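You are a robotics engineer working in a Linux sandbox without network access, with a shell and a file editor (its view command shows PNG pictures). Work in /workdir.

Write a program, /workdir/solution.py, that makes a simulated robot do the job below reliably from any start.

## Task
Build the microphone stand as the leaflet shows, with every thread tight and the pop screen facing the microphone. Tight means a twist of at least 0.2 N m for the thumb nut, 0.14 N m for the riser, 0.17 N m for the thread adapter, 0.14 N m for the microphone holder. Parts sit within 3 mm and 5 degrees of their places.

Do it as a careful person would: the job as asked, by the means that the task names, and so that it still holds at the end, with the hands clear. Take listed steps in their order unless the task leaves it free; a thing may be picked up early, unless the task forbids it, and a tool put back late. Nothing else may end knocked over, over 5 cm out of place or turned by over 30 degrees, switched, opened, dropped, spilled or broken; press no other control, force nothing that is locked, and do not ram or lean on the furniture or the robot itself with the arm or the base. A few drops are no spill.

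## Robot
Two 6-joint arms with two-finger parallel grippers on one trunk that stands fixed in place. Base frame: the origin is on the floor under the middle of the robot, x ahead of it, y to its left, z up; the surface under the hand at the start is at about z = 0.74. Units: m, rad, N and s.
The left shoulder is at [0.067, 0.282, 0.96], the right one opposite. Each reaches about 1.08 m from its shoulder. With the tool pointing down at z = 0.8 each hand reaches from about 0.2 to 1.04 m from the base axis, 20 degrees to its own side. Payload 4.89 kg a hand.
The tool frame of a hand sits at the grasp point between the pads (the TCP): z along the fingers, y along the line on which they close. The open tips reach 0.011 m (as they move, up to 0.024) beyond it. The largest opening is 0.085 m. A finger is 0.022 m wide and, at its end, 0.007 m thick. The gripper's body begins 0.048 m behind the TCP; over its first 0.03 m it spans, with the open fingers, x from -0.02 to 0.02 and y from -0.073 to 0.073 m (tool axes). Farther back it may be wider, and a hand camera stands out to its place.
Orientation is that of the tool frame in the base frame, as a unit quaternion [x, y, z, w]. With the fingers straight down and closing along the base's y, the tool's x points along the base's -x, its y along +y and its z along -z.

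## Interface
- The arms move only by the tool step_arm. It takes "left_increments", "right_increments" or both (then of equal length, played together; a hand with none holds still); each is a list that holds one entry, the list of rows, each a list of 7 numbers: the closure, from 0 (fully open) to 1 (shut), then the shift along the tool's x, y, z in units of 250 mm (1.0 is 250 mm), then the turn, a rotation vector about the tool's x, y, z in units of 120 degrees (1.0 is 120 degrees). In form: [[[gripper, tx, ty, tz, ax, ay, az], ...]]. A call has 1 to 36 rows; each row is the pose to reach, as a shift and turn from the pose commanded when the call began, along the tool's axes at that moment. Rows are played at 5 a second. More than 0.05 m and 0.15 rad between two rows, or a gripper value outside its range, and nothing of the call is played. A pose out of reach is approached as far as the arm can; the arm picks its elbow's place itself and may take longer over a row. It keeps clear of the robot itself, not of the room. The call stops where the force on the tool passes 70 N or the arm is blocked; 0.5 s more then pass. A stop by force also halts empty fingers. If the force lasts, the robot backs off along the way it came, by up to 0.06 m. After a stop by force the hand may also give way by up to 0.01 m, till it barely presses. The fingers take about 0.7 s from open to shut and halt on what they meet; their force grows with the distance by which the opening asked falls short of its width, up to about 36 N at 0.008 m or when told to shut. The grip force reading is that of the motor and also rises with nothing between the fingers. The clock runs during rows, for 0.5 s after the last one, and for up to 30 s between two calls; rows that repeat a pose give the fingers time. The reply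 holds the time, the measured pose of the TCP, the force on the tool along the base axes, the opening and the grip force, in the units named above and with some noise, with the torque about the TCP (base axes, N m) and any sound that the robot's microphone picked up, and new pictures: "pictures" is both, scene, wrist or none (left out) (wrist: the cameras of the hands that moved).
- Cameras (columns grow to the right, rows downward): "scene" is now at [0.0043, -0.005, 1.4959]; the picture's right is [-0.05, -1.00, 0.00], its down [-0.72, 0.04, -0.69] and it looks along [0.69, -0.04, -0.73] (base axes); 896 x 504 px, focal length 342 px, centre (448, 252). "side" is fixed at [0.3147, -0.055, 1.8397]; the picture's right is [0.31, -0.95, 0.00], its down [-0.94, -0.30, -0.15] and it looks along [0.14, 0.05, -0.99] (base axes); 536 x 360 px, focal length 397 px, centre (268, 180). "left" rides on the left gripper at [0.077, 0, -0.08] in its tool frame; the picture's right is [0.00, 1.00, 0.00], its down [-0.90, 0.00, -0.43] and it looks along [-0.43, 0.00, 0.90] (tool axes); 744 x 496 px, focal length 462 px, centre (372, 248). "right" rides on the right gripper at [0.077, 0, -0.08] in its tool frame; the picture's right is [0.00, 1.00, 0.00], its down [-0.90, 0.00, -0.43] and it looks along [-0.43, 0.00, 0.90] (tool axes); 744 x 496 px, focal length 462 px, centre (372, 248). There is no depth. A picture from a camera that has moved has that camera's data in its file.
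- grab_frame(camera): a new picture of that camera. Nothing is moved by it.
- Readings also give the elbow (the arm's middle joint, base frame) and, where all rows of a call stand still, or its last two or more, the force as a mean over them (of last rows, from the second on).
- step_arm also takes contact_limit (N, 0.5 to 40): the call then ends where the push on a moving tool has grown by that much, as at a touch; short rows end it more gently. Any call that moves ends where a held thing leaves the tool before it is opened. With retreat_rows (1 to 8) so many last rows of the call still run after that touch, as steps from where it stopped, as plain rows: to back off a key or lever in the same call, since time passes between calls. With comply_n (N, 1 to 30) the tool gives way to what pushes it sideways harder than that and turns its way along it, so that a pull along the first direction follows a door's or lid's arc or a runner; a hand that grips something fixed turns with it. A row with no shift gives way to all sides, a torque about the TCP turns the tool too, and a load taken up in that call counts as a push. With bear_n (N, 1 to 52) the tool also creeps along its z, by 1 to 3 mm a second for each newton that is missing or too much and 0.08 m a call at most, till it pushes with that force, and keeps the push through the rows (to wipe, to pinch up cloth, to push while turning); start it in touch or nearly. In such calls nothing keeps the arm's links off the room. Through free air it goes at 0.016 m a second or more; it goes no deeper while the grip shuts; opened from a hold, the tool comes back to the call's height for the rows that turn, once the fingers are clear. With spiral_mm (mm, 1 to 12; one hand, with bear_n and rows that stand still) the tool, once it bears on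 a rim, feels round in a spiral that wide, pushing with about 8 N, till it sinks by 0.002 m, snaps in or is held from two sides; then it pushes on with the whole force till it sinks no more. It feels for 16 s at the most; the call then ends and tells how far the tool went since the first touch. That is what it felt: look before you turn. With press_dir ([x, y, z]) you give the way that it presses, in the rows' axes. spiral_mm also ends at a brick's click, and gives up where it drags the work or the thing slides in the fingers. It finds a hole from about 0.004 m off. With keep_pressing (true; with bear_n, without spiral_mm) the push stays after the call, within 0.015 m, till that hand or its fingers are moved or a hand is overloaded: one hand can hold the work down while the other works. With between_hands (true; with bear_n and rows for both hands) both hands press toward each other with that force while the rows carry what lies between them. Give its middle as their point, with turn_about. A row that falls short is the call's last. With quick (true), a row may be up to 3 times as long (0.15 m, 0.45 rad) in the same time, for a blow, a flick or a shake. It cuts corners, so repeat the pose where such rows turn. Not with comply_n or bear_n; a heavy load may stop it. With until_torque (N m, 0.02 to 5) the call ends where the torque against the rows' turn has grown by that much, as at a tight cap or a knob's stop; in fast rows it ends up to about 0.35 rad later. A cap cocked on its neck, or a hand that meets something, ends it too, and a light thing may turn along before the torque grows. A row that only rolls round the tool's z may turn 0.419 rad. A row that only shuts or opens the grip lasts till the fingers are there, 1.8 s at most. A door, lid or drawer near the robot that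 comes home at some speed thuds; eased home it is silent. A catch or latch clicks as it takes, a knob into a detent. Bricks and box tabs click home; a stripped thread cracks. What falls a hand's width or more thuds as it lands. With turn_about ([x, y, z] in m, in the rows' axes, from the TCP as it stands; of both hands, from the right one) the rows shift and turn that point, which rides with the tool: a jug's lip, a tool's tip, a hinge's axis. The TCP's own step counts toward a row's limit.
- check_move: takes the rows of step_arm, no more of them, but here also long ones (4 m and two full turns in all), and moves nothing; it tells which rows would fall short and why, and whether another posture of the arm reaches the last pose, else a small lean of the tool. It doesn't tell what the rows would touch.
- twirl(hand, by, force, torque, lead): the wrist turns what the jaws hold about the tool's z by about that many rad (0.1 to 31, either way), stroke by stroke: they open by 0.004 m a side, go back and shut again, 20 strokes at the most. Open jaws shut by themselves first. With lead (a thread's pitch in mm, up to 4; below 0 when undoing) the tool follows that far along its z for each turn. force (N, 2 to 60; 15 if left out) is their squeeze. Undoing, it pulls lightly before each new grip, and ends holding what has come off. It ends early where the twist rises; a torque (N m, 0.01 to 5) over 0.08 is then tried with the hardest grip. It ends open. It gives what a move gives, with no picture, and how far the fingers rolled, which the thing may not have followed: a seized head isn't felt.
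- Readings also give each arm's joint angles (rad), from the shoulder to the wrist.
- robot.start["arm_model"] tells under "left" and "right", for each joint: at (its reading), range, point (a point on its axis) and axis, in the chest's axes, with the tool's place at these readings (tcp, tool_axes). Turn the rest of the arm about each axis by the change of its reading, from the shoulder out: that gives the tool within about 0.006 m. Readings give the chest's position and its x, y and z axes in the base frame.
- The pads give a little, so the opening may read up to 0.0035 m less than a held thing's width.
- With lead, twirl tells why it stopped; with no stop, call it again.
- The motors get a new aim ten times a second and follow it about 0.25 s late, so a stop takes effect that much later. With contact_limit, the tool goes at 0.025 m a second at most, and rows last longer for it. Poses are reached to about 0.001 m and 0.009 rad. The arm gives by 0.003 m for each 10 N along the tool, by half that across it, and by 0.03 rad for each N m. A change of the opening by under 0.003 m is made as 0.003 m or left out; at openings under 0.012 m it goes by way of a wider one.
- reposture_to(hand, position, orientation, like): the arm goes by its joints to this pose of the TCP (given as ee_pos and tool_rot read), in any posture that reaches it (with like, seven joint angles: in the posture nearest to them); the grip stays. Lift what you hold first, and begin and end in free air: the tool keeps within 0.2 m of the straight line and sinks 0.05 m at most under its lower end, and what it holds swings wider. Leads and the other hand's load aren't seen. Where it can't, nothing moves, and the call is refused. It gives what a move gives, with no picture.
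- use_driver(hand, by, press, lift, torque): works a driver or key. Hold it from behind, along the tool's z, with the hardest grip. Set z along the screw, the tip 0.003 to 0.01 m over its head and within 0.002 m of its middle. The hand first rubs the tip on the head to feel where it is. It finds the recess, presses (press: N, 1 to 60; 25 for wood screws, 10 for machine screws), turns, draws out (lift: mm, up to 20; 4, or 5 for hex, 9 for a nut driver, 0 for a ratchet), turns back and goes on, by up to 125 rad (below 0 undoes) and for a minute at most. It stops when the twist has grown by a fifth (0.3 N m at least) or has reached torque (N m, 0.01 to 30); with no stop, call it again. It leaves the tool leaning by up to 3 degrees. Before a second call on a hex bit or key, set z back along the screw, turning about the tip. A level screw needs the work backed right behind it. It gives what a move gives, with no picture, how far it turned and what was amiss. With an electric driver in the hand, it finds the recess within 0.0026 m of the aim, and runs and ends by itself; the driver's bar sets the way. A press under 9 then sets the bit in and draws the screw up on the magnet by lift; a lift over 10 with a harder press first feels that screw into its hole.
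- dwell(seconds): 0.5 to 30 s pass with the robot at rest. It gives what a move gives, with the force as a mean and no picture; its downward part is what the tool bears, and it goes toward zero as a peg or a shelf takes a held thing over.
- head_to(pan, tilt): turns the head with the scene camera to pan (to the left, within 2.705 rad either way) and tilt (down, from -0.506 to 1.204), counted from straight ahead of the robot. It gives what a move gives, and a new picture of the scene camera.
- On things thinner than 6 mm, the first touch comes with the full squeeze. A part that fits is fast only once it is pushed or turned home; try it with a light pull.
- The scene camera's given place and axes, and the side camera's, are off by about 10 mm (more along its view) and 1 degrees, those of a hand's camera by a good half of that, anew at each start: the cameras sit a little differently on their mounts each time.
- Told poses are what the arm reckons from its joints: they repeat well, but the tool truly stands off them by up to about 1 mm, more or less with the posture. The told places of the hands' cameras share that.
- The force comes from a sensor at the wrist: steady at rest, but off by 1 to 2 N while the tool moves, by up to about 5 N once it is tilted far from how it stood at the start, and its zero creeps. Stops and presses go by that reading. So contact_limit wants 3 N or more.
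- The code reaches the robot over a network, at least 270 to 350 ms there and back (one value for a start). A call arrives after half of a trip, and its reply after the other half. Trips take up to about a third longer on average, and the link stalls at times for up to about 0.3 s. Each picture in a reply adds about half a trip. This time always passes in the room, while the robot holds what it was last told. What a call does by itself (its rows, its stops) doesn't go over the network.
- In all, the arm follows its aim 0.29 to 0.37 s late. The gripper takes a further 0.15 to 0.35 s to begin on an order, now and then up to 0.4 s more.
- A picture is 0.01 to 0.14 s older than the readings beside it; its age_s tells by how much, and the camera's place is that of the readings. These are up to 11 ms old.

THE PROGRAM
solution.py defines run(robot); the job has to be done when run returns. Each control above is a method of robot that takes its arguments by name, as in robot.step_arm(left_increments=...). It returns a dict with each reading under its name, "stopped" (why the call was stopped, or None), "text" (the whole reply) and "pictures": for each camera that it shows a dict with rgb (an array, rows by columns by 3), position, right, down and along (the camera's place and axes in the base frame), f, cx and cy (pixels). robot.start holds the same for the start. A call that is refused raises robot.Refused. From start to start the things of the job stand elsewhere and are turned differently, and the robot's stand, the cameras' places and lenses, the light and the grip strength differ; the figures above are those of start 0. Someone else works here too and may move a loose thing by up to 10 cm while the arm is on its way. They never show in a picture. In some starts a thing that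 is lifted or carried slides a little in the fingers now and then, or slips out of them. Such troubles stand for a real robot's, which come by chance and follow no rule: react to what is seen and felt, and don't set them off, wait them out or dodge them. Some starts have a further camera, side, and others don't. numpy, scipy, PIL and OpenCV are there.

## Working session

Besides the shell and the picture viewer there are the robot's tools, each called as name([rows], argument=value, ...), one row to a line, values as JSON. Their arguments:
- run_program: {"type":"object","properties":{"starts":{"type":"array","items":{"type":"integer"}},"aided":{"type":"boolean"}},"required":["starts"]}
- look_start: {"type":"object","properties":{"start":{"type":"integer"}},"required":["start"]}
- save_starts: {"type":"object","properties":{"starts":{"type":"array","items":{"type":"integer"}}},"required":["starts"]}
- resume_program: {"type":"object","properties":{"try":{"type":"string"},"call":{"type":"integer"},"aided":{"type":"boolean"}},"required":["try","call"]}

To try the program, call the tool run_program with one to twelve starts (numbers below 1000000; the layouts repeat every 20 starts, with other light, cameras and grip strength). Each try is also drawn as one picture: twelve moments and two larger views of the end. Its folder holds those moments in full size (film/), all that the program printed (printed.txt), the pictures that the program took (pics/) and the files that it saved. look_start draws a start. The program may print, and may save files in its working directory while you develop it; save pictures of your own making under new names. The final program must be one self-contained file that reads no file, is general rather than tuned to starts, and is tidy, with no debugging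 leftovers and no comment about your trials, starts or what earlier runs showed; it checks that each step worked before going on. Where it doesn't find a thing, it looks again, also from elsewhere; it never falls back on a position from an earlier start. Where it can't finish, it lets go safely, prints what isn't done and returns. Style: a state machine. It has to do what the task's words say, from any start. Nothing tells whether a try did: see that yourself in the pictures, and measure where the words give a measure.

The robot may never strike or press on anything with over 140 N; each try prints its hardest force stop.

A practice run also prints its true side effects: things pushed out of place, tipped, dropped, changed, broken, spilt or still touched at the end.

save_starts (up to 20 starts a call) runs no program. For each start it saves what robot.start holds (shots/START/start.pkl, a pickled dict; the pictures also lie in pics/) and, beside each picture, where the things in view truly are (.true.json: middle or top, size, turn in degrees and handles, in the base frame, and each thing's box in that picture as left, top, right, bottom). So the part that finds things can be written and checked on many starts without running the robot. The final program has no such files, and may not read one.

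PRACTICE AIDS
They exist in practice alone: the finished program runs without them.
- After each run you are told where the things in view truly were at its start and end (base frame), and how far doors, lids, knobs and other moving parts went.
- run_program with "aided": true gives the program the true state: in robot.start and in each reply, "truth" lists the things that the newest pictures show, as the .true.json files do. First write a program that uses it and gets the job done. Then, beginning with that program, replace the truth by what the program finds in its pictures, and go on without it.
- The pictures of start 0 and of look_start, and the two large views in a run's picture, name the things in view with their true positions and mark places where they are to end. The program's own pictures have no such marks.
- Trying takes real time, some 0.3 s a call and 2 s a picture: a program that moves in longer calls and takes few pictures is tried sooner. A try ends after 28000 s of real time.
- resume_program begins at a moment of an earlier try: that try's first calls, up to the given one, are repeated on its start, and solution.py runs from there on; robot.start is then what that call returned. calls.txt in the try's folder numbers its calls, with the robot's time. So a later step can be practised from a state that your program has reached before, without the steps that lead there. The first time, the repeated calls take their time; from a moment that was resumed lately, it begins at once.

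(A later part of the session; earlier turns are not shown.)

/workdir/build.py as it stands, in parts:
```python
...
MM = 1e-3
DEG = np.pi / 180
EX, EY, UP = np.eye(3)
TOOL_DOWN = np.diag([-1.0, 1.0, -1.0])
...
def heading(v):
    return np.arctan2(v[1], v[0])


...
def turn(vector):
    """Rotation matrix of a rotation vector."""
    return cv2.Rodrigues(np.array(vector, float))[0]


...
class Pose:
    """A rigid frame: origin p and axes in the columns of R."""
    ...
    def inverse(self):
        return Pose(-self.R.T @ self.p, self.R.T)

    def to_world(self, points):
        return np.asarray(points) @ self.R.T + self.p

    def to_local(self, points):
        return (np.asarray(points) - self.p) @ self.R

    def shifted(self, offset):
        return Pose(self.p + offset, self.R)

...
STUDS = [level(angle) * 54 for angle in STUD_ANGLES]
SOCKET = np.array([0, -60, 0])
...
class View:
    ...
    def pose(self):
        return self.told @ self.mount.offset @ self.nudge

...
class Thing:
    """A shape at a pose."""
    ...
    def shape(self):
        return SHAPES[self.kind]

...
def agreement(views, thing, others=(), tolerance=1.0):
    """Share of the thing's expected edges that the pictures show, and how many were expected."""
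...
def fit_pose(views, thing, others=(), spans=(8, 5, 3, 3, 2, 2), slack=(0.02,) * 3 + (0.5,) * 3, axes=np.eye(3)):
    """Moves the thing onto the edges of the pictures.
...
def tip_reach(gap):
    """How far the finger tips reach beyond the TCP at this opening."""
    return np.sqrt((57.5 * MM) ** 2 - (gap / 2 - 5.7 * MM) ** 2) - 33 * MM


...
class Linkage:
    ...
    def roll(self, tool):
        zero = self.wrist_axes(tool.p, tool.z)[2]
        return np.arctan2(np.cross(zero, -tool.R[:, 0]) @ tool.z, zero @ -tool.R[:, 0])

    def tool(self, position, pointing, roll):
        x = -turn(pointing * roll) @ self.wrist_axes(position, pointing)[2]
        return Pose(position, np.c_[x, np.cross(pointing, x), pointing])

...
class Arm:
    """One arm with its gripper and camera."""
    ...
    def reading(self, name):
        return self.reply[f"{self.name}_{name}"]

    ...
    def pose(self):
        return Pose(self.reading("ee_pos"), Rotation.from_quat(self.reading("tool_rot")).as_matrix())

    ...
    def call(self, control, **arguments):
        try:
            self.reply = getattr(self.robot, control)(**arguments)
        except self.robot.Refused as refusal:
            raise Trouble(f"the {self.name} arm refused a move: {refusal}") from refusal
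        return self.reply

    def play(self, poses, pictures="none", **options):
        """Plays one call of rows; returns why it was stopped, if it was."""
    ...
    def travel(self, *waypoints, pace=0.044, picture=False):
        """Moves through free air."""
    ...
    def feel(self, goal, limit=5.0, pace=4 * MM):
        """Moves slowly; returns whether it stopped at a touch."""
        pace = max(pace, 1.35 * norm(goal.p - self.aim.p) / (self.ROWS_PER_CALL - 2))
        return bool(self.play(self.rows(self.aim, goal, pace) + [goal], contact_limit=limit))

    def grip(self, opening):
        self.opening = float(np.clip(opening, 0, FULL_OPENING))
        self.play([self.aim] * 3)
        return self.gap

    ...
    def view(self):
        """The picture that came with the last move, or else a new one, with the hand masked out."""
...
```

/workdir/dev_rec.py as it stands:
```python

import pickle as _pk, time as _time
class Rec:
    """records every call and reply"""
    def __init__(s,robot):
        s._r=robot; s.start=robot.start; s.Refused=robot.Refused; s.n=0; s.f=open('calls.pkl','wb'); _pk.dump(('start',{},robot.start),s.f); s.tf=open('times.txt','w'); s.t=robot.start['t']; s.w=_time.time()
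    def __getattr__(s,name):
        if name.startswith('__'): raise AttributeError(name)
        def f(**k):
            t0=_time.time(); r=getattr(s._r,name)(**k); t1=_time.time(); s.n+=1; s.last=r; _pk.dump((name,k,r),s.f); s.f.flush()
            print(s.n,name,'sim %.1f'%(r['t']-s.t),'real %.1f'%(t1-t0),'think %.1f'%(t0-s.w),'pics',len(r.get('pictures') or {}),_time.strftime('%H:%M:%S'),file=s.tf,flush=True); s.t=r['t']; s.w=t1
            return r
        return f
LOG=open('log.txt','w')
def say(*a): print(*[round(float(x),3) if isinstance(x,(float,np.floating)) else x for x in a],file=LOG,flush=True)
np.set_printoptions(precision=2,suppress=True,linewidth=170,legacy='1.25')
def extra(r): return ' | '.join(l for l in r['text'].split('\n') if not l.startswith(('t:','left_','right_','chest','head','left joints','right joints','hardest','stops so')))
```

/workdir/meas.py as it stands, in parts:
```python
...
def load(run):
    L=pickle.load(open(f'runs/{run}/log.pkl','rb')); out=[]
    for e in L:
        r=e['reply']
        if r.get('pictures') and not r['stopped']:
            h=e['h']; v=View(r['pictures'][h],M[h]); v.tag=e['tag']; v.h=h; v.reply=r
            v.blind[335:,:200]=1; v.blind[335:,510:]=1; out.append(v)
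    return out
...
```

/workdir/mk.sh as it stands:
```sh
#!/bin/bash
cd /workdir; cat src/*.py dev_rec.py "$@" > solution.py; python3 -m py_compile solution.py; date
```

run_program(starts=[10,11,12,13,14,15,16,17,18,19], aided=true)

```text
start 10: the program ran to its end; ended at 84 s after 20 calls; force stops 0; side effects: none; picture: runs/008_start10/film.png
truly, at the start (base frame, m): stand base middle [0.561, -0.035, 0.771], turned 125.0 degrees; three-armed plate middle [0.698, 0.23, 0.77], turned -90.0 degrees; rubber bush middle [0.503, 0.155, 0.755], turned -171.0 degrees; rubber bush middle [0.582, 0.195, 0.755], turned -102.0 degrees; load washer middle [0.51, 0.255, 0.758], turned -90.0 degrees; rubber bush middle [0.565, 0.135, 0.755], turned -90.0 degrees; rubber bush middle [0.673, 0.14, 0.755], turned -163.0 degrees; load washer middle [0.565, 0.255, 0.758], turned -90.0 degrees; rubber bush middle [0.62, 0.135, 0.755], turned -90.0 degrees; rubber bush middle [0.551, 0.325, 0.755], turned -178.0 degrees; load washer middle [0.62, 0.255, 0.758], turned -90.0 degrees; blue collar middle [0.513, -0.306, 0.758], turned -86.0 degrees; grey microphone middle [0.67, -0.362, 0.798], turned 101.0 degrees; blue windscreen middle [0.59, -0.394, 0.771], turned 39.0 degrees; pop screen middle [0.69, -0.263, 0.865], turned -86.0 degrees; thumb nut middle [0.554, 0.372, 0.749], turned 72.0 degrees
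truly, at the end (base frame, m): stand base middle [0.561, -0.035, 0.771], turned 125.0 degrees; three-armed plate middle [0.698, 0.23, 0.77], turned -90.0 degrees; rubber bush middle [0.503, 0.155, 0.755], turned -171.0 degrees; rubber bush middle [0.582, 0.195, 0.755], turned -102.0 degrees; load washer middle [0.51, 0.255, 0.758], turned -90.0 degrees; rubber bush middle [0.565, 0.135, 0.755], turned -90.0 degrees; rubber bush middle [0.673, 0.14, 0.755], turned -163.0 degrees; load washer middle [0.565, 0.255, 0.758], turned -90.0 degrees; rubber bush middle [0.62, 0.135, 0.755], turned -90.0 degrees; rubber bush middle [0.551, 0.325, 0.755], turned -178.0 degrees; load washer middle [0.62, 0.255, 0.758], turned -90.0 degrees; blue collar middle [0.513, -0.306, 0.758], turned -86.0 degrees; grey microphone middle [0.67, -0.362, 0.798], turned 101.0 degrees; blue windscreen middle [0.59, -0.394, 0.771], turned 39.0 degrees; pop screen middle [0.69, -0.263, 0.865], turned -86.0 degrees; thumb nut middle [0.554, 0.372, 0.749], turned 72.0 degrees

start 11: the program ran to its end; ended at 81 s after 20 calls; force stops 0; side effects: none; picture: runs/008_start11/film.png
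truly, at the start (base frame, m): stand base middle [0.695, -0.012, 0.771], turned -7.0 degrees; three-armed plate middle [0.803, 0.274, 0.763], turned 93.0 degrees; rubber bush middle [0.56, 0.135, 0.755], turned -90.0 degrees; rubber bush middle [0.702, 0.137, 0.755], turned -79.0 degrees; load washer middle [0.56, 0.255, 0.758], turned -90.0 degrees; rubber bush middle [0.641, 0.324, 0.755], turned 141.0 degrees; rubber bush middle [0.687, 0.204, 0.755], turned -176.0 degrees; load washer middle [0.615, 0.255, 0.758], turned -90.0 degrees; rubber bush middle [0.572, 0.386, 0.746], turned -44.0 degrees; rubber bush middle [0.654, 0.146, 0.755], turned -85.0 degrees; load washer middle [0.67, 0.255, 0.758], turned -90.0 degrees; blue collar middle [0.577, -0.276, 0.758], turned -92.0 degrees; grey microphone middle [0.748, -0.326, 0.798], turned -85.0 degrees; blue windscreen middle [0.686, -0.402, 0.768], turned 68.0 degrees; pop screen middle [0.758, -0.252, 0.865], turned -92.0 degrees; thumb nut middle [0.56, 0.32, 0.756], turned -90.0 degrees
truly, at the end (base frame, m): stand base middle [0.695, -0.012, 0.771], turned -7.0 degrees; three-armed plate middle [0.803, 0.274, 0.763], turned 93.0 degrees; rubber bush middle [0.56, 0.135, 0.755], turned -90.0 degrees; rubber bush middle [0.702, 0.137, 0.755], turned -79.0 degrees; load washer middle [0.56, 0.255, 0.758], turned -90.0 degrees; rubber bush middle [0.641, 0.324, 0.755], turned 141.0 degrees; rubber bush middle [0.687, 0.204, 0.755], turned -176.0 degrees; load washer middle [0.615, 0.255, 0.758], turned -90.0 degrees; rubber bush middle [0.572, 0.386, 0.746], turned -44.0 degrees; rubber bush middle [0.654, 0.146, 0.755], turned -85.0 degrees; load washer middle [0.67, 0.255, 0.758], turned -90.0 degrees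; blue collar middle [0.577, -0.276, 0.758], turned -92.0 degrees; grey microphone middle [0.748, -0.326, 0.798], turned -85.0 degrees; blue windscreen middle [0.686, -0.402, 0.768], turned 68.0 degrees; pop screen middle [0.758, -0.252, 0.865], turned -92.0 degrees; thumb nut middle [0.56, 0.32, 0.756], turned -90.0 degrees

start 12: the program ran to its end; ended at 81 s after 20 calls; force stops 0; side effects: none; picture: runs/008_start12/film.png
truly, at the start (base frame, m): stand base middle [0.562, -0.033, 0.771], turned 115.0 degrees; three-armed plate middle [0.644, 0.162, 0.763], turned 112.0 degrees; rubber bush middle [0.472, 0.199, 0.755], turned -119.0 degrees; rubber bush middle [0.595, 0.384, 0.746], turned 1.0 degrees; load washer middle [0.46, 0.255, 0.758], turned -90.0 degrees; rubber bush middle [0.637, 0.383, 0.746], turned -115.0 degrees; rubber bush middle [0.49, 0.324, 0.755], turned 75.0 degrees; load washer middle [0.515, 0.255, 0.758], turned -90.0 degrees; rubber bush middle [0.453, 0.291, 0.755], turned -174.0 degrees; rubber bush middle [0.508, 0.149, 0.755], turned 88.0 degrees; load washer middle [0.57, 0.255, 0.758], turned -90.0 degrees; blue collar middle [0.478, -0.28, 0.758], turned -90.0 degrees; grey microphone middle [0.538, -0.336, 0.798], turned 146.0 degrees; blue windscreen middle [0.614, -0.381, 0.771], turned 149.0 degrees; pop screen middle [0.658, -0.251, 0.865], turned -90.0 degrees; thumb nut middle [0.468, 0.388, 0.747], turned 69.0 degrees
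truly, at the end (base frame, m): stand base middle [0.562, -0.033, 0.771], turned 115.0 degrees; three-armed plate middle [0.644, 0.162, 0.763], turned 112.0 degrees; rubber bush middle [0.472, 0.199, 0.755], turned -119.0 degrees; rubber bush middle [0.595, 0.384, 0.746], turned 1.0 degrees; load washer middle [0.46, 0.255, 0.758], turned -90.0 degrees; rubber bush middle [0.637, 0.383, 0.746], turned -115.0 degrees; rubber bush middle [0.49, 0.324, 0.755], turned 75.0 degrees; load washer middle [0.515, 0.255, 0.758], turned -90.0 degrees; rubber bush middle [0.453, 0.291, 0.755], turned -174.0 degrees; rubber bush middle [0.508, 0.149, 0.755], turned 88.0 degrees; load washer middle [0.57, 0.255, 0.758], turned -90.0 degrees; blue collar middle [0.478, -0.28, 0.758], turned -90.0 degrees; grey microphone middle [0.538, -0.336, 0.798], turned 146.0 degrees; blue windscreen middle [0.614, -0.381, 0.771], turned 149.0 degrees; pop screen middle [0.658, -0.251, 0.865], turned -90.0 degrees; thumb nut middle [0.468, 0.388, 0.747], turned 69.0 degrees

start 13: the program ran to its end; ended at 85 s after 20 calls; force stops 0; side effects: none; picture: runs/008_start13/film.png
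truly, at the start (base frame, m): stand base middle [0.711, 0.016, 0.771], turned 98.0 degrees; three-armed plate middle [0.749, 0.28, 0.77], turned -90.0 degrees; rubber bush middle [0.711, 0.37, 0.755], turned 177.0 degrees; rubber bush middle [0.654, 0.432, 0.746], turned 73.0 degrees; load washer middle [0.56, 0.305, 0.758], turned -90.0 degrees; rubber bush middle [0.561, 0.185, 0.755], turned -18.0 degrees; rubber bush middle [0.696, 0.439, 0.746], turned 178.0 degrees; load washer middle [0.615, 0.305, 0.758], turned -90.0 degrees; rubber bush middle [0.723, 0.18, 0.755], turned 166.0 degrees; rubber bush middle [0.67, 0.24, 0.755], turned -90.0 degrees; load washer middle [0.67, 0.305, 0.758], turned -90.0 degrees; blue collar middle [0.574, -0.245, 0.758], turned -91.0 degrees; grey microphone middle [0.64, -0.294, 0.798], turned 161.0 degrees; blue windscreen middle [0.73, -0.323, 0.771], turned 64.0 degrees; pop screen middle [0.754, -0.219, 0.865], turned -91.0 degrees; thumb nut middle [0.61, 0.422, 0.749], turned 25.0 degrees
truly, at the end (base frame, m): stand base middle [0.711, 0.016, 0.771], turned 98.0 degrees; three-armed plate middle [0.749, 0.28, 0.77], turned -90.0 degrees; rubber bush middle [0.711, 0.37, 0.755], turned 177.0 degrees; rubber bush middle [0.654, 0.432, 0.746], turned 73.0 degrees; load washer middle [0.56, 0.305, 0.758], turned -90.0 degrees; rubber bush middle [0.561, 0.185, 0.755], turned -18.0 degrees; rubber bush middle [0.696, 0.439, 0.746], turned 178.0 degrees; load washer middle [0.615, 0.305, 0.758], turned -90.0 degrees; rubber bush middle [0.723, 0.18, 0.755], turned 166.0 degrees; rubber bush middle [0.67, 0.24, 0.755], turned -90.0 degrees; load washer middle [0.67, 0.305, 0.758], turned -90.0 degrees; blue collar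 middle [0.574, -0.245, 0.758], turned -91.0 degrees; grey microphone middle [0.64, -0.294, 0.798], turned 161.0 degrees; blue windscreen middle [0.73, -0.323, 0.771], turned 64.0 degrees; pop screen middle [0.754, -0.219, 0.865], turned -91.0 degrees; thumb nut middle [0.61, 0.422, 0.749], turned 25.0 degrees

start 14: the program ran to its end; ended at 83 s after 20 calls; force stops 0; side effects: none; picture: runs/008_start14/film.png
truly, at the start (base frame, m): stand base middle [0.522, -0.035, 0.771], turned -83.0 degrees; three-armed plate middle [0.621, 0.223, 0.771], turned -14.0 degrees; rubber bush middle [0.417, 0.387, 0.746], turned -36.0 degrees; rubber bush middle [0.425, 0.131, 0.755], turned 136.0 degrees; load washer middle [0.41, 0.255, 0.758], turned -90.0 degrees; rubber bush middle [0.465, 0.135, 0.755], turned -90.0 degrees; rubber bush middle [0.465, 0.19, 0.755], turned -90.0 degrees; load washer middle [0.465, 0.255, 0.758], turned -90.0 degrees; rubber bush middle [0.417, 0.336, 0.755], turned 91.0 degrees; rubber bush middle [0.52, 0.19, 0.755], turned -90.0 degrees; load washer middle [0.52, 0.255, 0.758], turned -90.0 degrees; blue collar middle [0.42, -0.28, 0.758], turned -90.0 degrees; grey microphone middle [0.499, -0.316, 0.798], turned 164.0 degrees; blue windscreen middle [0.579, -0.365, 0.771], turned -120.0 degrees; pop screen middle [0.6, -0.25, 0.865], turned -90.0 degrees; thumb nut middle [0.417, 0.297, 0.756], turned -176.0 degrees
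truly, at the end (base frame, m): stand base middle [0.522, -0.035, 0.771], turned -83.0 degrees; three-armed plate middle [0.621, 0.223, 0.771], turned -14.0 degrees; rubber bush middle [0.417, 0.387, 0.746], turned -36.0 degrees; rubber bush middle [0.425, 0.131, 0.755], turned 136.0 degrees; load washer middle [0.41, 0.255, 0.758], turned -90.0 degrees; rubber bush middle [0.465, 0.135, 0.755], turned -90.0 degrees; rubber bush middle [0.465, 0.19, 0.755], turned -90.0 degrees; load washer middle [0.465, 0.255, 0.758], turned -90.0 degrees; rubber bush middle [0.417, 0.336, 0.755], turned 91.0 degrees; rubber bush middle [0.52, 0.19, 0.755], turned -90.0 degrees; load washer middle [0.52, 0.255, 0.758], turned -90.0 degrees; blue collar middle [0.42, -0.28, 0.758], turned -90.0 degrees; grey microphone middle [0.499, -0.316, 0.798], turned 164.0 degrees; blue windscreen middle [0.579, -0.365, 0.771], turned -120.0 degrees; pop screen middle [0.6, -0.25, 0.865], turned -90.0 degrees; thumb nut middle [0.417, 0.297, 0.756], turned -176.0 degrees

start 15: the program ran to its end; ended at 85 s after 20 calls; force stops 0; side effects: none; picture: runs/008_start15/film.png
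truly, at the start (base frame, m): stand base middle [0.574, 0.055, 0.771], turned 129.0 degrees; three-armed plate middle [0.68, 0.37, 0.763], turned 19.0 degrees; rubber bush middle [0.543, 0.24, 0.755], turned -99.0 degrees; rubber bush middle [0.57, 0.392, 0.755], turned 155.0 degrees; load washer middle [0.462, 0.35, 0.758], turned -91.0 degrees; rubber bush middle [0.534, 0.478, 0.746], turned -9.0 degrees; rubber bush middle [0.502, 0.298, 0.755], turned -70.0 degrees; load washer middle [0.517, 0.35, 0.758], turned -91.0 degrees; rubber bush middle [0.597, 0.482, 0.746], turned -26.0 degrees; rubber bush middle [0.455, 0.259, 0.755], turned -19.0 degrees; load washer middle [0.572, 0.349, 0.758], turned -91.0 degrees; blue collar middle [0.47, -0.18, 0.758], turned -90.0 degrees; grey microphone middle [0.662, -0.225, 0.798], turned -172.0 degrees; blue windscreen middle [0.541, -0.303, 0.768], turned 77.0 degrees; pop screen middle [0.65, -0.15, 0.865], turned -90.0 degrees; thumb nut middle [0.463, 0.415, 0.756], turned -91.0 degrees
truly, at the end (base frame, m): stand base middle [0.574, 0.055, 0.771], turned 129.0 degrees; three-armed plate middle [0.68, 0.37, 0.763], turned 19.0 degrees; rubber bush middle [0.543, 0.24, 0.755], turned -99.0 degrees; rubber bush middle [0.57, 0.392, 0.755], turned 155.0 degrees; load washer middle [0.462, 0.35, 0.758], turned -91.0 degrees; rubber bush middle [0.534, 0.478, 0.746], turned -9.0 degrees; rubber bush middle [0.502, 0.298, 0.755], turned -70.0 degrees; load washer middle [0.517, 0.35, 0.758], turned -91.0 degrees; rubber bush middle [0.597, 0.482, 0.746], turned -26.0 degrees; rubber bush middle [0.455, 0.259, 0.755], turned -19.0 degrees; load washer middle [0.572, 0.349, 0.758], turned -91.0 degrees; blue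 collar middle [0.47, -0.18, 0.758], turned -90.0 degrees; grey microphone middle [0.662, -0.225, 0.798], turned -172.0 degrees; blue windscreen middle [0.541, -0.303, 0.768], turned 77.0 degrees; pop screen middle [0.65, -0.15, 0.865], turned -90.0 degrees; thumb nut middle [0.463, 0.415, 0.756], turned -91.0 degrees

start 16: the program ran to its end; ended at 79 s after 20 calls; force stops 0; side effects: none; picture: runs/008_start16/film.png
truly, at the start (base frame, m): stand base middle [0.549, 0.097, 0.771], turned 3.0 degrees; three-armed plate middle [0.695, 0.328, 0.77], turned -89.0 degrees; rubber bush middle [0.507, 0.23, 0.755], turned -89.0 degrees; rubber bush middle [0.507, 0.285, 0.755], turned -89.0 degrees; load washer middle [0.506, 0.35, 0.758], turned -89.0 degrees; rubber bush middle [0.605, 0.313, 0.755], turned -12.0 degrees; rubber bush middle [0.562, 0.39, 0.755], turned -49.0 degrees; load washer middle [0.561, 0.351, 0.758], turned -89.0 degrees; rubber bush middle [0.617, 0.232, 0.755], turned -89.0 degrees; rubber bush middle [0.552, 0.3, 0.755], turned 56.0 degrees; load washer middle [0.616, 0.352, 0.758], turned -89.0 degrees; blue collar middle [0.527, -0.172, 0.758], turned -89.0 degrees; grey microphone middle [0.642, -0.181, 0.798], turned -48.0 degrees; blue windscreen middle [0.671, -0.29, 0.769], turned -88.0 degrees; pop screen middle [0.706, -0.141, 0.865], turned -89.0 degrees; thumb nut middle [0.516, 0.469, 0.747], turned -118.0 degrees
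truly, at the end (base frame, m): stand base middle [0.549, 0.097, 0.771], turned 3.0 degrees; three-armed plate middle [0.695, 0.328, 0.77], turned -89.0 degrees; rubber bush middle [0.507, 0.23, 0.755], turned -89.0 degrees; rubber bush middle [0.507, 0.285, 0.755], turned -89.0 degrees; load washer middle [0.506, 0.35, 0.758], turned -89.0 degrees; rubber bush middle [0.605, 0.313, 0.755], turned -12.0 degrees; rubber bush middle [0.562, 0.39, 0.755], turned -49.0 degrees; load washer middle [0.561, 0.351, 0.758], turned -89.0 degrees; rubber bush middle [0.617, 0.232, 0.755], turned -89.0 degrees; rubber bush middle [0.552, 0.3, 0.755], turned 56.0 degrees; load washer middle [0.616, 0.352, 0.758], turned -89.0 degrees; blue collar middle [0.527, -0.172, 0.758], turned -89.0 degrees; grey microphone middle [0.642, -0.181, 0.798], turned -48.0 degrees; blue windscreen middle [0.671, -0.29, 0.769], turned -88.0 degrees; pop screen middle [0.706, -0.141, 0.865], turned -89.0 degrees; thumb nut middle [0.516, 0.469, 0.747], turned -118.0 degrees

start 17: the program ran to its end; ended at 81 s after 20 calls; force stops 0; side effects: none; picture: runs/008_start17/film.png
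truly, at the start (base frame, m): stand base middle [0.434, -0.02, 0.771], turned 18.0 degrees; three-armed plate middle [0.617, 0.128, 0.763], turned -10.0 degrees; rubber bush middle [0.416, 0.156, 0.755], turned -10.0 degrees; rubber bush middle [0.577, 0.283, 0.755], turned 136.0 degrees; load washer middle [0.41, 0.255, 0.758], turned -90.0 degrees; rubber bush middle [0.441, 0.39, 0.746], turned -159.0 degrees; rubber bush middle [0.465, 0.19, 0.755], turned -90.0 degrees; load washer middle [0.465, 0.255, 0.758], turned -90.0 degrees; rubber bush middle [0.427, 0.196, 0.755], turned -117.0 degrees; rubber bush middle [0.505, 0.176, 0.755], turned -34.0 degrees; load washer middle [0.52, 0.255, 0.758], turned -90.0 degrees; blue collar middle [0.426, -0.292, 0.758], turned -84.0 degrees; grey microphone middle [0.519, -0.355, 0.798], turned -160.0 degrees; blue windscreen middle [0.452, -0.393, 0.771], turned -64.0 degrees; pop screen middle [0.601, -0.242, 0.865], turned -84.0 degrees; thumb nut middle [0.499, 0.131, 0.756], turned -166.0 degrees
truly, at the end (base frame, m): stand base middle [0.434, -0.02, 0.771], turned 18.0 degrees; three-armed plate middle [0.617, 0.128, 0.763], turned -10.0 degrees; rubber bush middle [0.416, 0.156, 0.755], turned -10.0 degrees; rubber bush middle [0.577, 0.283, 0.755], turned 136.0 degrees; load washer middle [0.41, 0.255, 0.758], turned -90.0 degrees; rubber bush middle [0.441, 0.39, 0.746], turned -159.0 degrees; rubber bush middle [0.465, 0.19, 0.755], turned -90.0 degrees; load washer middle [0.465, 0.255, 0.758], turned -90.0 degrees; rubber bush middle [0.427, 0.196, 0.755], turned -117.0 degrees; rubber bush middle [0.505, 0.176, 0.755], turned -34.0 degrees; load washer middle [0.52, 0.255, 0.758], turned -90.0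 degrees; blue collar middle [0.426, -0.292, 0.758], turned -84.0 degrees; grey microphone middle [0.519, -0.355, 0.798], turned -160.0 degrees; blue windscreen middle [0.452, -0.393, 0.771], turned -64.0 degrees; pop screen middle [0.601, -0.242, 0.865], turned -84.0 degrees; thumb nut middle [0.499, 0.131, 0.756], turned -166.0 degrees

start 18: the program ran to its end; ended at 80 s after 20 calls; force stops 0; side effects: none; picture: runs/008_start18/film.png
truly, at the start (base frame, m): stand base middle [0.535, -0.031, 0.771], turned -23.0 degrees; three-armed plate middle [0.647, 0.233, 0.77], turned -86.0 degrees; rubber bush middle [0.502, 0.351, 0.755], turned -87.0 degrees; rubber bush middle [0.462, 0.178, 0.755], turned -86.0 degrees; load washer middle [0.457, 0.243, 0.758], turned -86.0 degrees; rubber bush middle [0.483, 0.143, 0.755], turned 171.0 degrees; rubber bush middle [0.533, 0.172, 0.755], turned 42.0 degrees; load washer middle [0.512, 0.247, 0.758], turned -86.0 degrees; rubber bush middle [0.613, 0.137, 0.755], turned -25.0 degrees; rubber bush middle [0.5, 0.285, 0.755], turned -172.0 degrees; load washer middle [0.567, 0.251, 0.758], turned -86.0 degrees; blue collar middle [0.47, -0.28, 0.758], turned -90.0 degrees; grey microphone middle [0.563, -0.323, 0.798], turned -6.0 degrees; blue windscreen middle [0.65, -0.38, 0.771], turned -108.0 degrees; pop screen middle [0.65, -0.25, 0.865], turned -90.0 degrees; thumb nut middle [0.459, 0.347, 0.756], turned 108.0 degrees
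truly, at the end (base frame, m): stand base middle [0.535, -0.031, 0.771], turned -23.0 degrees; three-armed plate middle [0.647, 0.233, 0.77], turned -86.0 degrees; rubber bush middle [0.502, 0.351, 0.755], turned -87.0 degrees; rubber bush middle [0.462, 0.178, 0.755], turned -86.0 degrees; load washer middle [0.457, 0.243, 0.758], turned -86.0 degrees; rubber bush middle [0.483, 0.143, 0.755], turned 171.0 degrees; rubber bush middle [0.533, 0.172, 0.755], turned 42.0 degrees; load washer middle [0.512, 0.247, 0.758], turned -86.0 degrees; rubber bush middle [0.613, 0.137, 0.755], turned -25.0 degrees; rubber bush middle [0.5, 0.285, 0.755], turned -172.0 degrees; load washer middle [0.567, 0.251, 0.758], turned -86.0 degrees; blue collar middle [0.47, -0.28, 0.758], turned -90.0 degrees; grey microphone middle [0.563, -0.323, 0.798], turned -6.0 degrees; blue windscreen middle [0.65, -0.38, 0.771], turned -108.0 degrees; pop screen middle [0.65, -0.25, 0.865], turned -90.0 degrees; thumb nut middle [0.459, 0.347, 0.756], turned 108.0 degrees

start 19: the program ran to its end; ended at 82 s after 20 calls; force stops 0; side effects: none; picture: runs/008_start19/film.png
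truly, at the start (base frame, m): stand base middle [0.491, -0.031, 0.771], turned -129.0 degrees; three-armed plate middle [0.649, 0.23, 0.77], turned -90.0 degrees; rubber bush middle [0.46, 0.135, 0.755], turned -90.0 degrees; rubber bush middle [0.452, 0.202, 0.755], turned 29.0 degrees; load washer middle [0.46, 0.255, 0.758], turned -90.0 degrees; rubber bush middle [0.627, 0.143, 0.755], turned 124.0 degrees; rubber bush middle [0.618, 0.324, 0.755], turned 131.0 degrees; load washer middle [0.515, 0.255, 0.758], turned -90.0 degrees; rubber bush middle [0.557, 0.182, 0.755], turned 39.0 degrees; rubber bush middle [0.587, 0.388, 0.746], turned -163.0 degrees; load washer middle [0.57, 0.255, 0.758], turned -90.0 degrees; blue collar middle [0.464, -0.307, 0.758], turned -81.0 degrees; grey microphone middle [0.627, -0.377, 0.798], turned 7.0 degrees; blue windscreen middle [0.549, -0.365, 0.771], turned -81.0 degrees; pop screen middle [0.637, -0.25, 0.865], turned -81.0 degrees; thumb nut middle [0.512, 0.164, 0.756], turned 153.0 degrees
truly, at the end (base frame, m): stand base middle [0.491, -0.031, 0.771], turned -129.0 degrees; three-armed plate middle [0.649, 0.23, 0.77], turned -90.0 degrees; rubber bush middle [0.46, 0.135, 0.755], turned -90.0 degrees; rubber bush middle [0.452, 0.202, 0.755], turned 29.0 degrees; load washer middle [0.46, 0.255, 0.758], turned -90.0 degrees; rubber bush middle [0.627, 0.143, 0.755], turned 124.0 degrees; rubber bush middle [0.618, 0.324, 0.755], turned 131.0 degrees; load washer middle [0.515, 0.255, 0.758], turned -90.0 degrees; rubber bush middle [0.557, 0.182, 0.755], turned 39.0 degrees; rubber bush middle [0.587, 0.388, 0.746], turned -163.0 degrees; load washer middle [0.57, 0.255, 0.758], turned -90.0 degrees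; blue collar middle [0.464, -0.307, 0.758], turned -81.0 degrees; grey microphone middle [0.627, -0.377, 0.798], turned 7.0 degrees; blue windscreen middle [0.549, -0.365, 0.771], turned -81.0 degrees; pop screen middle [0.637, -0.25, 0.865], turned -81.0 degrees; thumb nut middle [0.512, 0.164, 0.756], turned 153.0 degrees
```

```bash
cd /workdir && cat > exp4.py <<'E'
def run(robot):
    robot.start['arm_model']=_pk.load(open('/workdir/shots/0/start.pkl','rb'))['arm_model']
    robot=Rec(robot)
    arms={h:Arm(robot,h) for h in('left','right')}; L,R=arms['left'],arms['right']
    for h,(p,R_,z) in _pk.load(open('/workdir/m0.pkl','rb')).items(): arms[h].mount.offset=Pose(p,R_); arms[h].mount.zoom=z
    base=Thing('base',Pose([.56274,-.03543,.7404],turn(UP*-9.6*DEG)))
    def T(p,yaw,gap): return Pose(np.array(p)+UP*tip_reach(gap),turn(UP*yaw*DEG)@TOOL_DOWN)
    def pick(a,kind,p,yaw,w,tip,R=np.eye(3),sq=8,safe=1.03,op=9):
        t=Thing(kind,Pose(p,R)); g=T(t.pose.p+UP*tip*MM,yaw,w*MM); a.opening=(w+op)*MM
        a.travel(Pose([*a.aim.p[:2],max(safe,a.aim.p[2])],a.aim.R),Pose([*g.p[:2],safe],g.R),g.shifted(UP*(t.shape.height-tip*MM+.02)),picture=True)
        v=a.view(); fit_pose([v],t,slack=(.003,.003,1e-4,1e-3,1e-3,.05)); say(kind,'hover fit',(t.pose.p-p)*1e3,agreement([v],t),'bias',v.bias*1e3)
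        g=T(t.pose.p+UP*tip*MM,yaw,w*MM)
        hit=a.feel(g.shifted(v.bias)); gap=a.grip((w-sq)*MM); say('  grip',hit,gap,a.reading('grip_force'),(a.pose.p-v.bias-g.p)*1e3)
        rel=a.pose.shifted(-v.bias).inverse()@t.pose
        a.travel(a.aim.shifted(UP*.03),pace=.01); say('  lifted',a.gap,a.reading('force')); a.travel(Pose([*g.p[:2],max(safe,a.aim.p[2]+.01)],g.R))
        return t,rel
    def hover(a,t,rel,goal,yaw,up,safe=1.03):
        g=Pose(goal+UP*up*MM,turn(UP*yaw*DEG)@TOOL_DOWN); g=g.shifted(-g.R@rel.p)
        a.travel(Pose([*a.aim.p[:2],max(safe,g.p[2]+.02)],a.aim.R),Pose([*g.p[:2],max(safe,g.p[2]+.02)],g.R),g,picture=True)
        v=a.view(); t.pose=v.tool@rel; b=Thing('base',base.pose)
        fit_pose([v],b,[t],slack=(.001,.001,.001,1e-4,1e-4,.01)); fit_pose([v],t,axes=v.tool.R,slack=(.002,.001,.0003,.01,.05,.05))
        r=v.tool.inverse()@t.pose
        say('  base moved',(b.pose.p-base.pose.p)*1e3,round(heading(b.pose.R[:,0])/DEG,2),agreement([v],b,[t]),'in hand',r.p*1e3,(r.p-rel.p)*1e3,'tilt',r.z,agreement([v],t),'gap',a.gap)
        goal=b.pose.to_world(base.pose.to_local(goal)); base.pose=b.pose
        end=a.pose.shifted(goal-t.pose.p); a.feel(Pose([*end.p[:2],a.aim.p[2]],a.aim.R)); return end
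    def down(a,end,limit,extra_=0):
        hit=a.feel(Pose(end.p-UP*extra_*MM,a.aim.R),limit); say('  down',hit,(a.pose.p-end.p)*1e3,a.reading('force'),extra(a.reply)); return hit
    def leave(a,w): a.grip((w+9)*MM); a.travel(a.aim.shifted(UP*.06),pace=.015,picture=True)
    def stroke(a,w,lead,sweep,end):
        n=int(np.ceil(sweep/.4))+1; s=np.arange(1,n+1)/n; s=s-.25*np.sin(2*np.pi*s)/(2*np.pi)
        c=1-(w-8)/85.2; o=1-(w+8)/85.2; dz=lead*MM*sweep/2/np.pi
        rows=[[c,0,0,0,0,0,0]]+[[c,0,0,dz*k/.25,0,0,sweep*k/(120*DEG)] for k in s]+[[c,0,0,dz/.25,0,0,sweep/(120*DEG)],[o,0,0,dz/.25,0,0,sweep/(120*DEG)]]+[[o,0,0,dz/.25,0,0,sweep*(1-k)/(120*DEG)] for k in s]
        t0=a.reply['t']; r=a.call('step_arm',pictures='none',until_torque=.12,**{a.name+'_increments':[[[float(x) for x in r] for r in rows]]})
        a.aim=a.pose if r['stopped'] else a.aim.shifted(a.aim.z*dz); a.opening=a.gap
        say('  stroke',len(rows),r['t']-t0,(a.pose.p-end.p)*1e3,a.linkage.roll(a.pose),a.gap,a.reading('force'),a.reading('moment'),extra(r)); return r['stopped']
    def tw(a,end,lead,torque):
        for k in range(4):
            r=a.call('twirl',hand=a.name,by=20,lead=lead,torque=torque); a.aim=a.pose; a.opening=a.gap
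            say('  twirl',r['t'],(a.pose.p-end.p)*1e3,a.linkage.roll(a.pose),a.gap,a.reading('force'),a.reading('moment'),extra(r))
            if r['stopped']: break
    def probe(a,end,deep,step,fmax):
        f0=None
        while a.aim.p[2]>end.p[2]-deep*MM:
            g=a.aim.shifted(-UP*step*MM); st=a.play([g]*4); say('    probe',(a.aim.p[2]-end.p[2])*1e3,(a.pose.p-end.p)*1e3,a.reply.get(a.name+'_mean force'),a.gap,extra(a.reply))
            if st or a.push>fmax: break
    z=.7494; S=lambda i,h: base.pose.to_world((STUDS[i]+UP*h)*MM); C=lambda h: base.pose.to_world(UP*h*MM)
    L.travel(L.aim.shifted(UP*.06),pace=.015)
    t,rel=pick(L,'nut',[.642,.3838,.7405],90,27,4,safe=.93)
    y=lambda a,p,roll: heading(-a.linkage.tool(p,-UP,roll).R[:,0])/DEG
    end=hover(L,t,rel,S(1,54),y(L,S(1,54),-2.5),14,safe=.93); down(L,end,4)
    for k in range(6):
        if stroke(L,27,1.25,5.2,end): break
    tw(L,end,1.25,.3); leave(L,27); L.travel(Pose([*L.aim.p[:2],1.05],L.aim.R),Pose([.36,.28,1.1],TOOL_DOWN))
    t,rel=pick(R,'riser',[.5183,-.209,z],90,22.6,14)
    end=hover(R,t,rel,C(52),y(R,C(52),-2.5),14); down(R,end,4)
    for k in range(5):
        if stroke(R,22.6,1.25,5.2,end): break
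    tw(R,end,1.25,.22); leave(R,22.6)
    t,rel=pick(R,'collar',[.5178,-.279,.7564],0,30,-1.5); end=hover(R,t,rel,C(90),0,20); down(R,end,10); leave(R,30)
    t,rel=pick(R,'adapter',[.6051,-.3878,.7405],90,22.6,5); end=hover(R,t,rel,C(95),y(R,C(52),-2.5),15); down(R,end,4)
    for k in range(4):
        if stroke(R,22.6,1.59,5.2,end): break
    tw(R,end,1.59,.26); leave(R,22.6)
    t,rel=pick(R,'holder',[.5763,-.2204,z],90,32,15); end=hover(R,t,rel,C(113),y(R,C(52),-2.5),14); down(R,end,4)
    for k in range(5):
        if stroke(R,32,.94,5.2,end): break
    tw(R,end,.94,.22); leave(R,32)
    t,rel=pick(R,'microphone',[.5019,-.3799,z],0,34,66); end=hover(R,t,rel,C(126.5),0,30,1.06); down(R,end,4); probe(R,end,10,2,32); leave(R,34)
    t,rel=pick(R,'windscreen',[.7218,-.3337,z],0,50,12,sq=5); end=hover(R,t,rel,C(188),0,44,1.08); down(R,end,4); probe(R,end,10,2,25); leave(R,50)
    t,rel=pick(R,'pop screen',[.6981,-.2504,z],90,6.5,210,turn(UP*-90*DEG),sq=8,safe=1.08,op=16)
    end=hover(R,t,rel,base.pose.to_world((SOCKET+UP*20)*MM),-9.6,22,1.08); down(R,end,4); probe(R,end,6,2,25); leave(R,10)
E
./mk.sh exp4.py
```

```text
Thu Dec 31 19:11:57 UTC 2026
```

resume_program(try="006_start0", call=98)

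```text
start 0: the program crashed; ended at 477 s after 10 calls; force stops 0; side effects: ms nut2 is still touched; picture: runs/009_start0/film.png
truly, at the start (base frame, m): stand base middle [0.563, -0.035, 0.771], turned -10.0 degrees; three-armed plate middle [0.712, 0.166, 0.763], turned 179.0 degrees; rubber bush middle [0.581, 0.205, 0.755], turned -2.0 degrees; rubber bush middle [0.592, 0.316, 0.755], turned 163.0 degrees; load washer middle [0.51, 0.255, 0.758], turned -90.0 degrees; rubber bush middle [0.603, 0.136, 0.755], turned 28.0 degrees; rubber bush middle [0.561, 0.164, 0.755], turned -166.0 degrees; load washer middle [0.565, 0.255, 0.758], turned -90.0 degrees; rubber bush middle [0.666, 0.244, 0.755], turned 80.0 degrees; rubber bush middle [0.526, 0.371, 0.75], turned -173.0 degrees; load washer middle [0.62, 0.255, 0.758], turned -90.0 degrees; blue collar middle [0.518, -0.279, 0.758], turned -90.0 degrees; grey microphone middle [0.502, -0.379, 0.798], turned 1.0 degrees; blue windscreen middle [0.721, -0.333, 0.771], turned -173.0 degrees; pop screen middle [0.698, -0.25, 0.865], turned -90.0 degrees; thumb nut middle [0.675, 0.316, 0.756], turned -91.0 degrees
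truly, at the end (base frame, m): stand base middle [0.563, -0.035, 0.771], turned -10.0 degrees; three-armed plate middle [0.573, -0.043, 0.786], turned -130.0 degrees; rubber bush middle [0.604, -0.07, 0.766], turned -47.0 degrees; rubber bush middle [0.571, 0.018, 0.766], turned 151.0 degrees; load washer middle [0.604, -0.069, 0.792], turned -91.0 degrees; rubber bush middle [0.512, -0.054, 0.766], turned 52.0 degrees; rubber bush middle [0.604, -0.07, 0.784], turned 111.0 degrees; load washer middle [0.572, 0.019, 0.792], turned -82.0 degrees; rubber bush middle [0.571, 0.018, 0.784], turned 0.0 degrees; rubber bush middle [0.526, 0.371, 0.75], turned -173.0 degrees; load washer middle [0.62, 0.255, 0.758], turned -90.0 degrees; blue collar middle [0.518, -0.279, 0.758], turned -90.0 degrees; grey microphone middle [0.502, -0.379, 0.798], turned 1.0 degrees; blue windscreen middle [0.721, -0.333, 0.771], turned -173.0 degrees; pop screen middle [0.698, -0.25, 0.865], turned -90.0 degrees; thumb nut middle [0.604, -0.07, 0.801], turned -110.0 degrees
Traceback (most recent call last):
  File "solution.py", line 697, in call
    self.reply = getattr(self.robot, control)(**arguments)
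                 ~~~~~~~~~~~~~~~~~~~~~~~~~~~~^^^^^^^^^^^^^
  File "solution.py", line 772, in f
    t0=_time.time(); r=getattr(s._r,name)(**k); t1=_time.time(); s.n+=1; s.last=r; _pk.dump((name,k,r),s.f); s.f.flush()
                       ~~~~~~~~~~~~~~~~~~^^^^^
Refused: row 7 steps farther than a row can; nothing moved

The above exception was the direct cause of the following exception:

Traceback (most recent call last):
  File "solution.py", line 831, in run
    if stroke(L,27,1.25,5.2,end): break
       ~~~~~~^^^^^^^^^^^^^^^^^^^
  File "solution.py", line 812, in stroke
    t0=a.reply['t']; r=a.call('step_arm',pictures='none',until_torque=.12,**{a.name+'_increments':[[[float(x) for x in r] for r in rows]]})
                       ~~~~~~^^^^^^^^^^^^^^^^^^^^^^^^^^^^^^^^^^^^^^^^^^^^^^^^^^^^^^^^^^^^^^^^^^^^^^^^^^^^^^^^^^^^^^^^^^^^^^^^^^^^^^^^^^^^^^
  File "solution.py", line 699, in call
    raise Trouble(f"the {self.name} arm refused a move: {refusal}") from refusal
<run_path>.Trouble: the left arm refused a move: row 7 steps farther than a row can; nothing moved
```

```bash
cd /workdir; cat runs/009_start0/log.txt runs/009_start0/times.txt; sed -i 's|n=int(np.ceil(sweep/.4))+1; s=np.arange(1,n+1)/n; s=s-.25|n=int(np.ceil(1.2*sweep/.41)); s=np.arange(1,n+1)/n; s=s-.2|' exp4.py; ./mk.sh exp4.py
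```

```text
nut hover fit [-0.19 -0.01  0.  ] (0.8555135617684352, 69.7926964380913) bias [-0.11  0.45 -0.35]
  grip False 0.027 31.2 [-1.7   0.06  0.08]
  lifted 0.027 [-0.3, -0.4, -1.4]
  base moved [-0.26 -0.1   0.04] -9.66 (0.7988323929423158, 197.72642053743866) in hand [-0.14 -0.04 28.06] [-0.17  1.54  0.  ] tilt [ 0.03 -0.   -1.  ] (0.8302549443580538, 50.20042255237744) gap 0.027
  down True [0.05 0.34 6.91] [-0.7, 0.3, 0.1] stopped in row 5 (left hand): the force on the tool changed by as much as was asked; the commanded pose now lies on the row's line, as far along as the tool got
1 step_arm sim 2.6 real 1.8 think 0.0 pics 0 19:22:52
2 step_arm sim 7.8 real 5.5 think 0.0 pics 1 19:22:58
3 step_arm sim 3.7 real 2.5 think 0.0 pics 0 19:23:00
4 step_arm sim 2.0 real 1.6 think 0.0 pics 0 19:23:02
5 step_arm sim 2.2 real 2.8 think 0.0 pics 0 19:23:04
6 step_arm sim 2.1 real 2.2 think 0.0 pics 0 19:23:07
7 step_arm sim 5.0 real 5.7 think 0.0 pics 1 19:23:12
8 step_arm sim 1.7 real 1.7 think 0.0 pics 0 19:23:14
9 step_arm sim 2.0 real 3.9 think 0.0 pics 0 19:23:18
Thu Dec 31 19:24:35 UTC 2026
```

resume_program(try="006_start0", call=98)

```text
start 0: the program ran to its end; ended at 1000 s after 127 calls; force stops 0; side effects: none; picture: runs/010_start0/film.png
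truly, at the start (base frame, m): stand base middle [0.563, -0.035, 0.771], turned -10.0 degrees; three-armed plate middle [0.712, 0.166, 0.763], turned 179.0 degrees; rubber bush middle [0.581, 0.205, 0.755], turned -2.0 degrees; rubber bush middle [0.592, 0.316, 0.755], turned 163.0 degrees; load washer middle [0.51, 0.255, 0.758], turned -90.0 degrees; rubber bush middle [0.603, 0.136, 0.755], turned 28.0 degrees; rubber bush middle [0.561, 0.164, 0.755], turned -166.0 degrees; load washer middle [0.565, 0.255, 0.758], turned -90.0 degrees; rubber bush middle [0.666, 0.244, 0.755], turned 80.0 degrees; rubber bush middle [0.526, 0.371, 0.75], turned -173.0 degrees; load washer middle [0.62, 0.255, 0.758], turned -90.0 degrees; blue collar middle [0.518, -0.279, 0.758], turned -90.0 degrees; grey microphone middle [0.502, -0.379, 0.798], turned 1.0 degrees; blue windscreen middle [0.721, -0.333, 0.771], turned -173.0 degrees; pop screen middle [0.698, -0.25, 0.865], turned -90.0 degrees; thumb nut middle [0.675, 0.316, 0.756], turned -91.0 degrees
truly, at the end (base frame, m): stand base middle [0.563, -0.035, 0.771], turned -9.0 degrees; three-armed plate middle [0.573, -0.043, 0.786], turned -130.0 degrees; rubber bush middle [0.571, 0.018, 0.766], turned 151.0 degrees; load washer middle [0.604, -0.069, 0.792], turned -91.0 degrees; rubber bush middle [0.512, -0.054, 0.766], turned 52.0 degrees; rubber bush middle [0.604, -0.07, 0.784], turned 111.0 degrees; load washer middle [0.571, 0.019, 0.792], turned -82.0 degrees; rubber bush middle [0.571, 0.018, 0.784], turned 0.0 degrees; rubber bush middle [0.526, 0.371, 0.75], turned -173.0 degrees; load washer middle [0.62, 0.255, 0.758], turned -90.0 degrees; blue collar middle [0.563, -0.035, 0.832], turned -92.0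 degrees; grey microphone middle [0.563, -0.035, 0.917], turned 3.0 degrees; blue windscreen middle [0.563, -0.035, 0.959], turned -166.0 degrees; pop screen middle [0.553, -0.092, 0.876], turned 171.0 degrees; thumb nut middle [0.604, -0.07, 0.801], turned -110.0 degrees; thumb nut middle [0.58, 0.37, 0.751], turned 150.0 degrees
```

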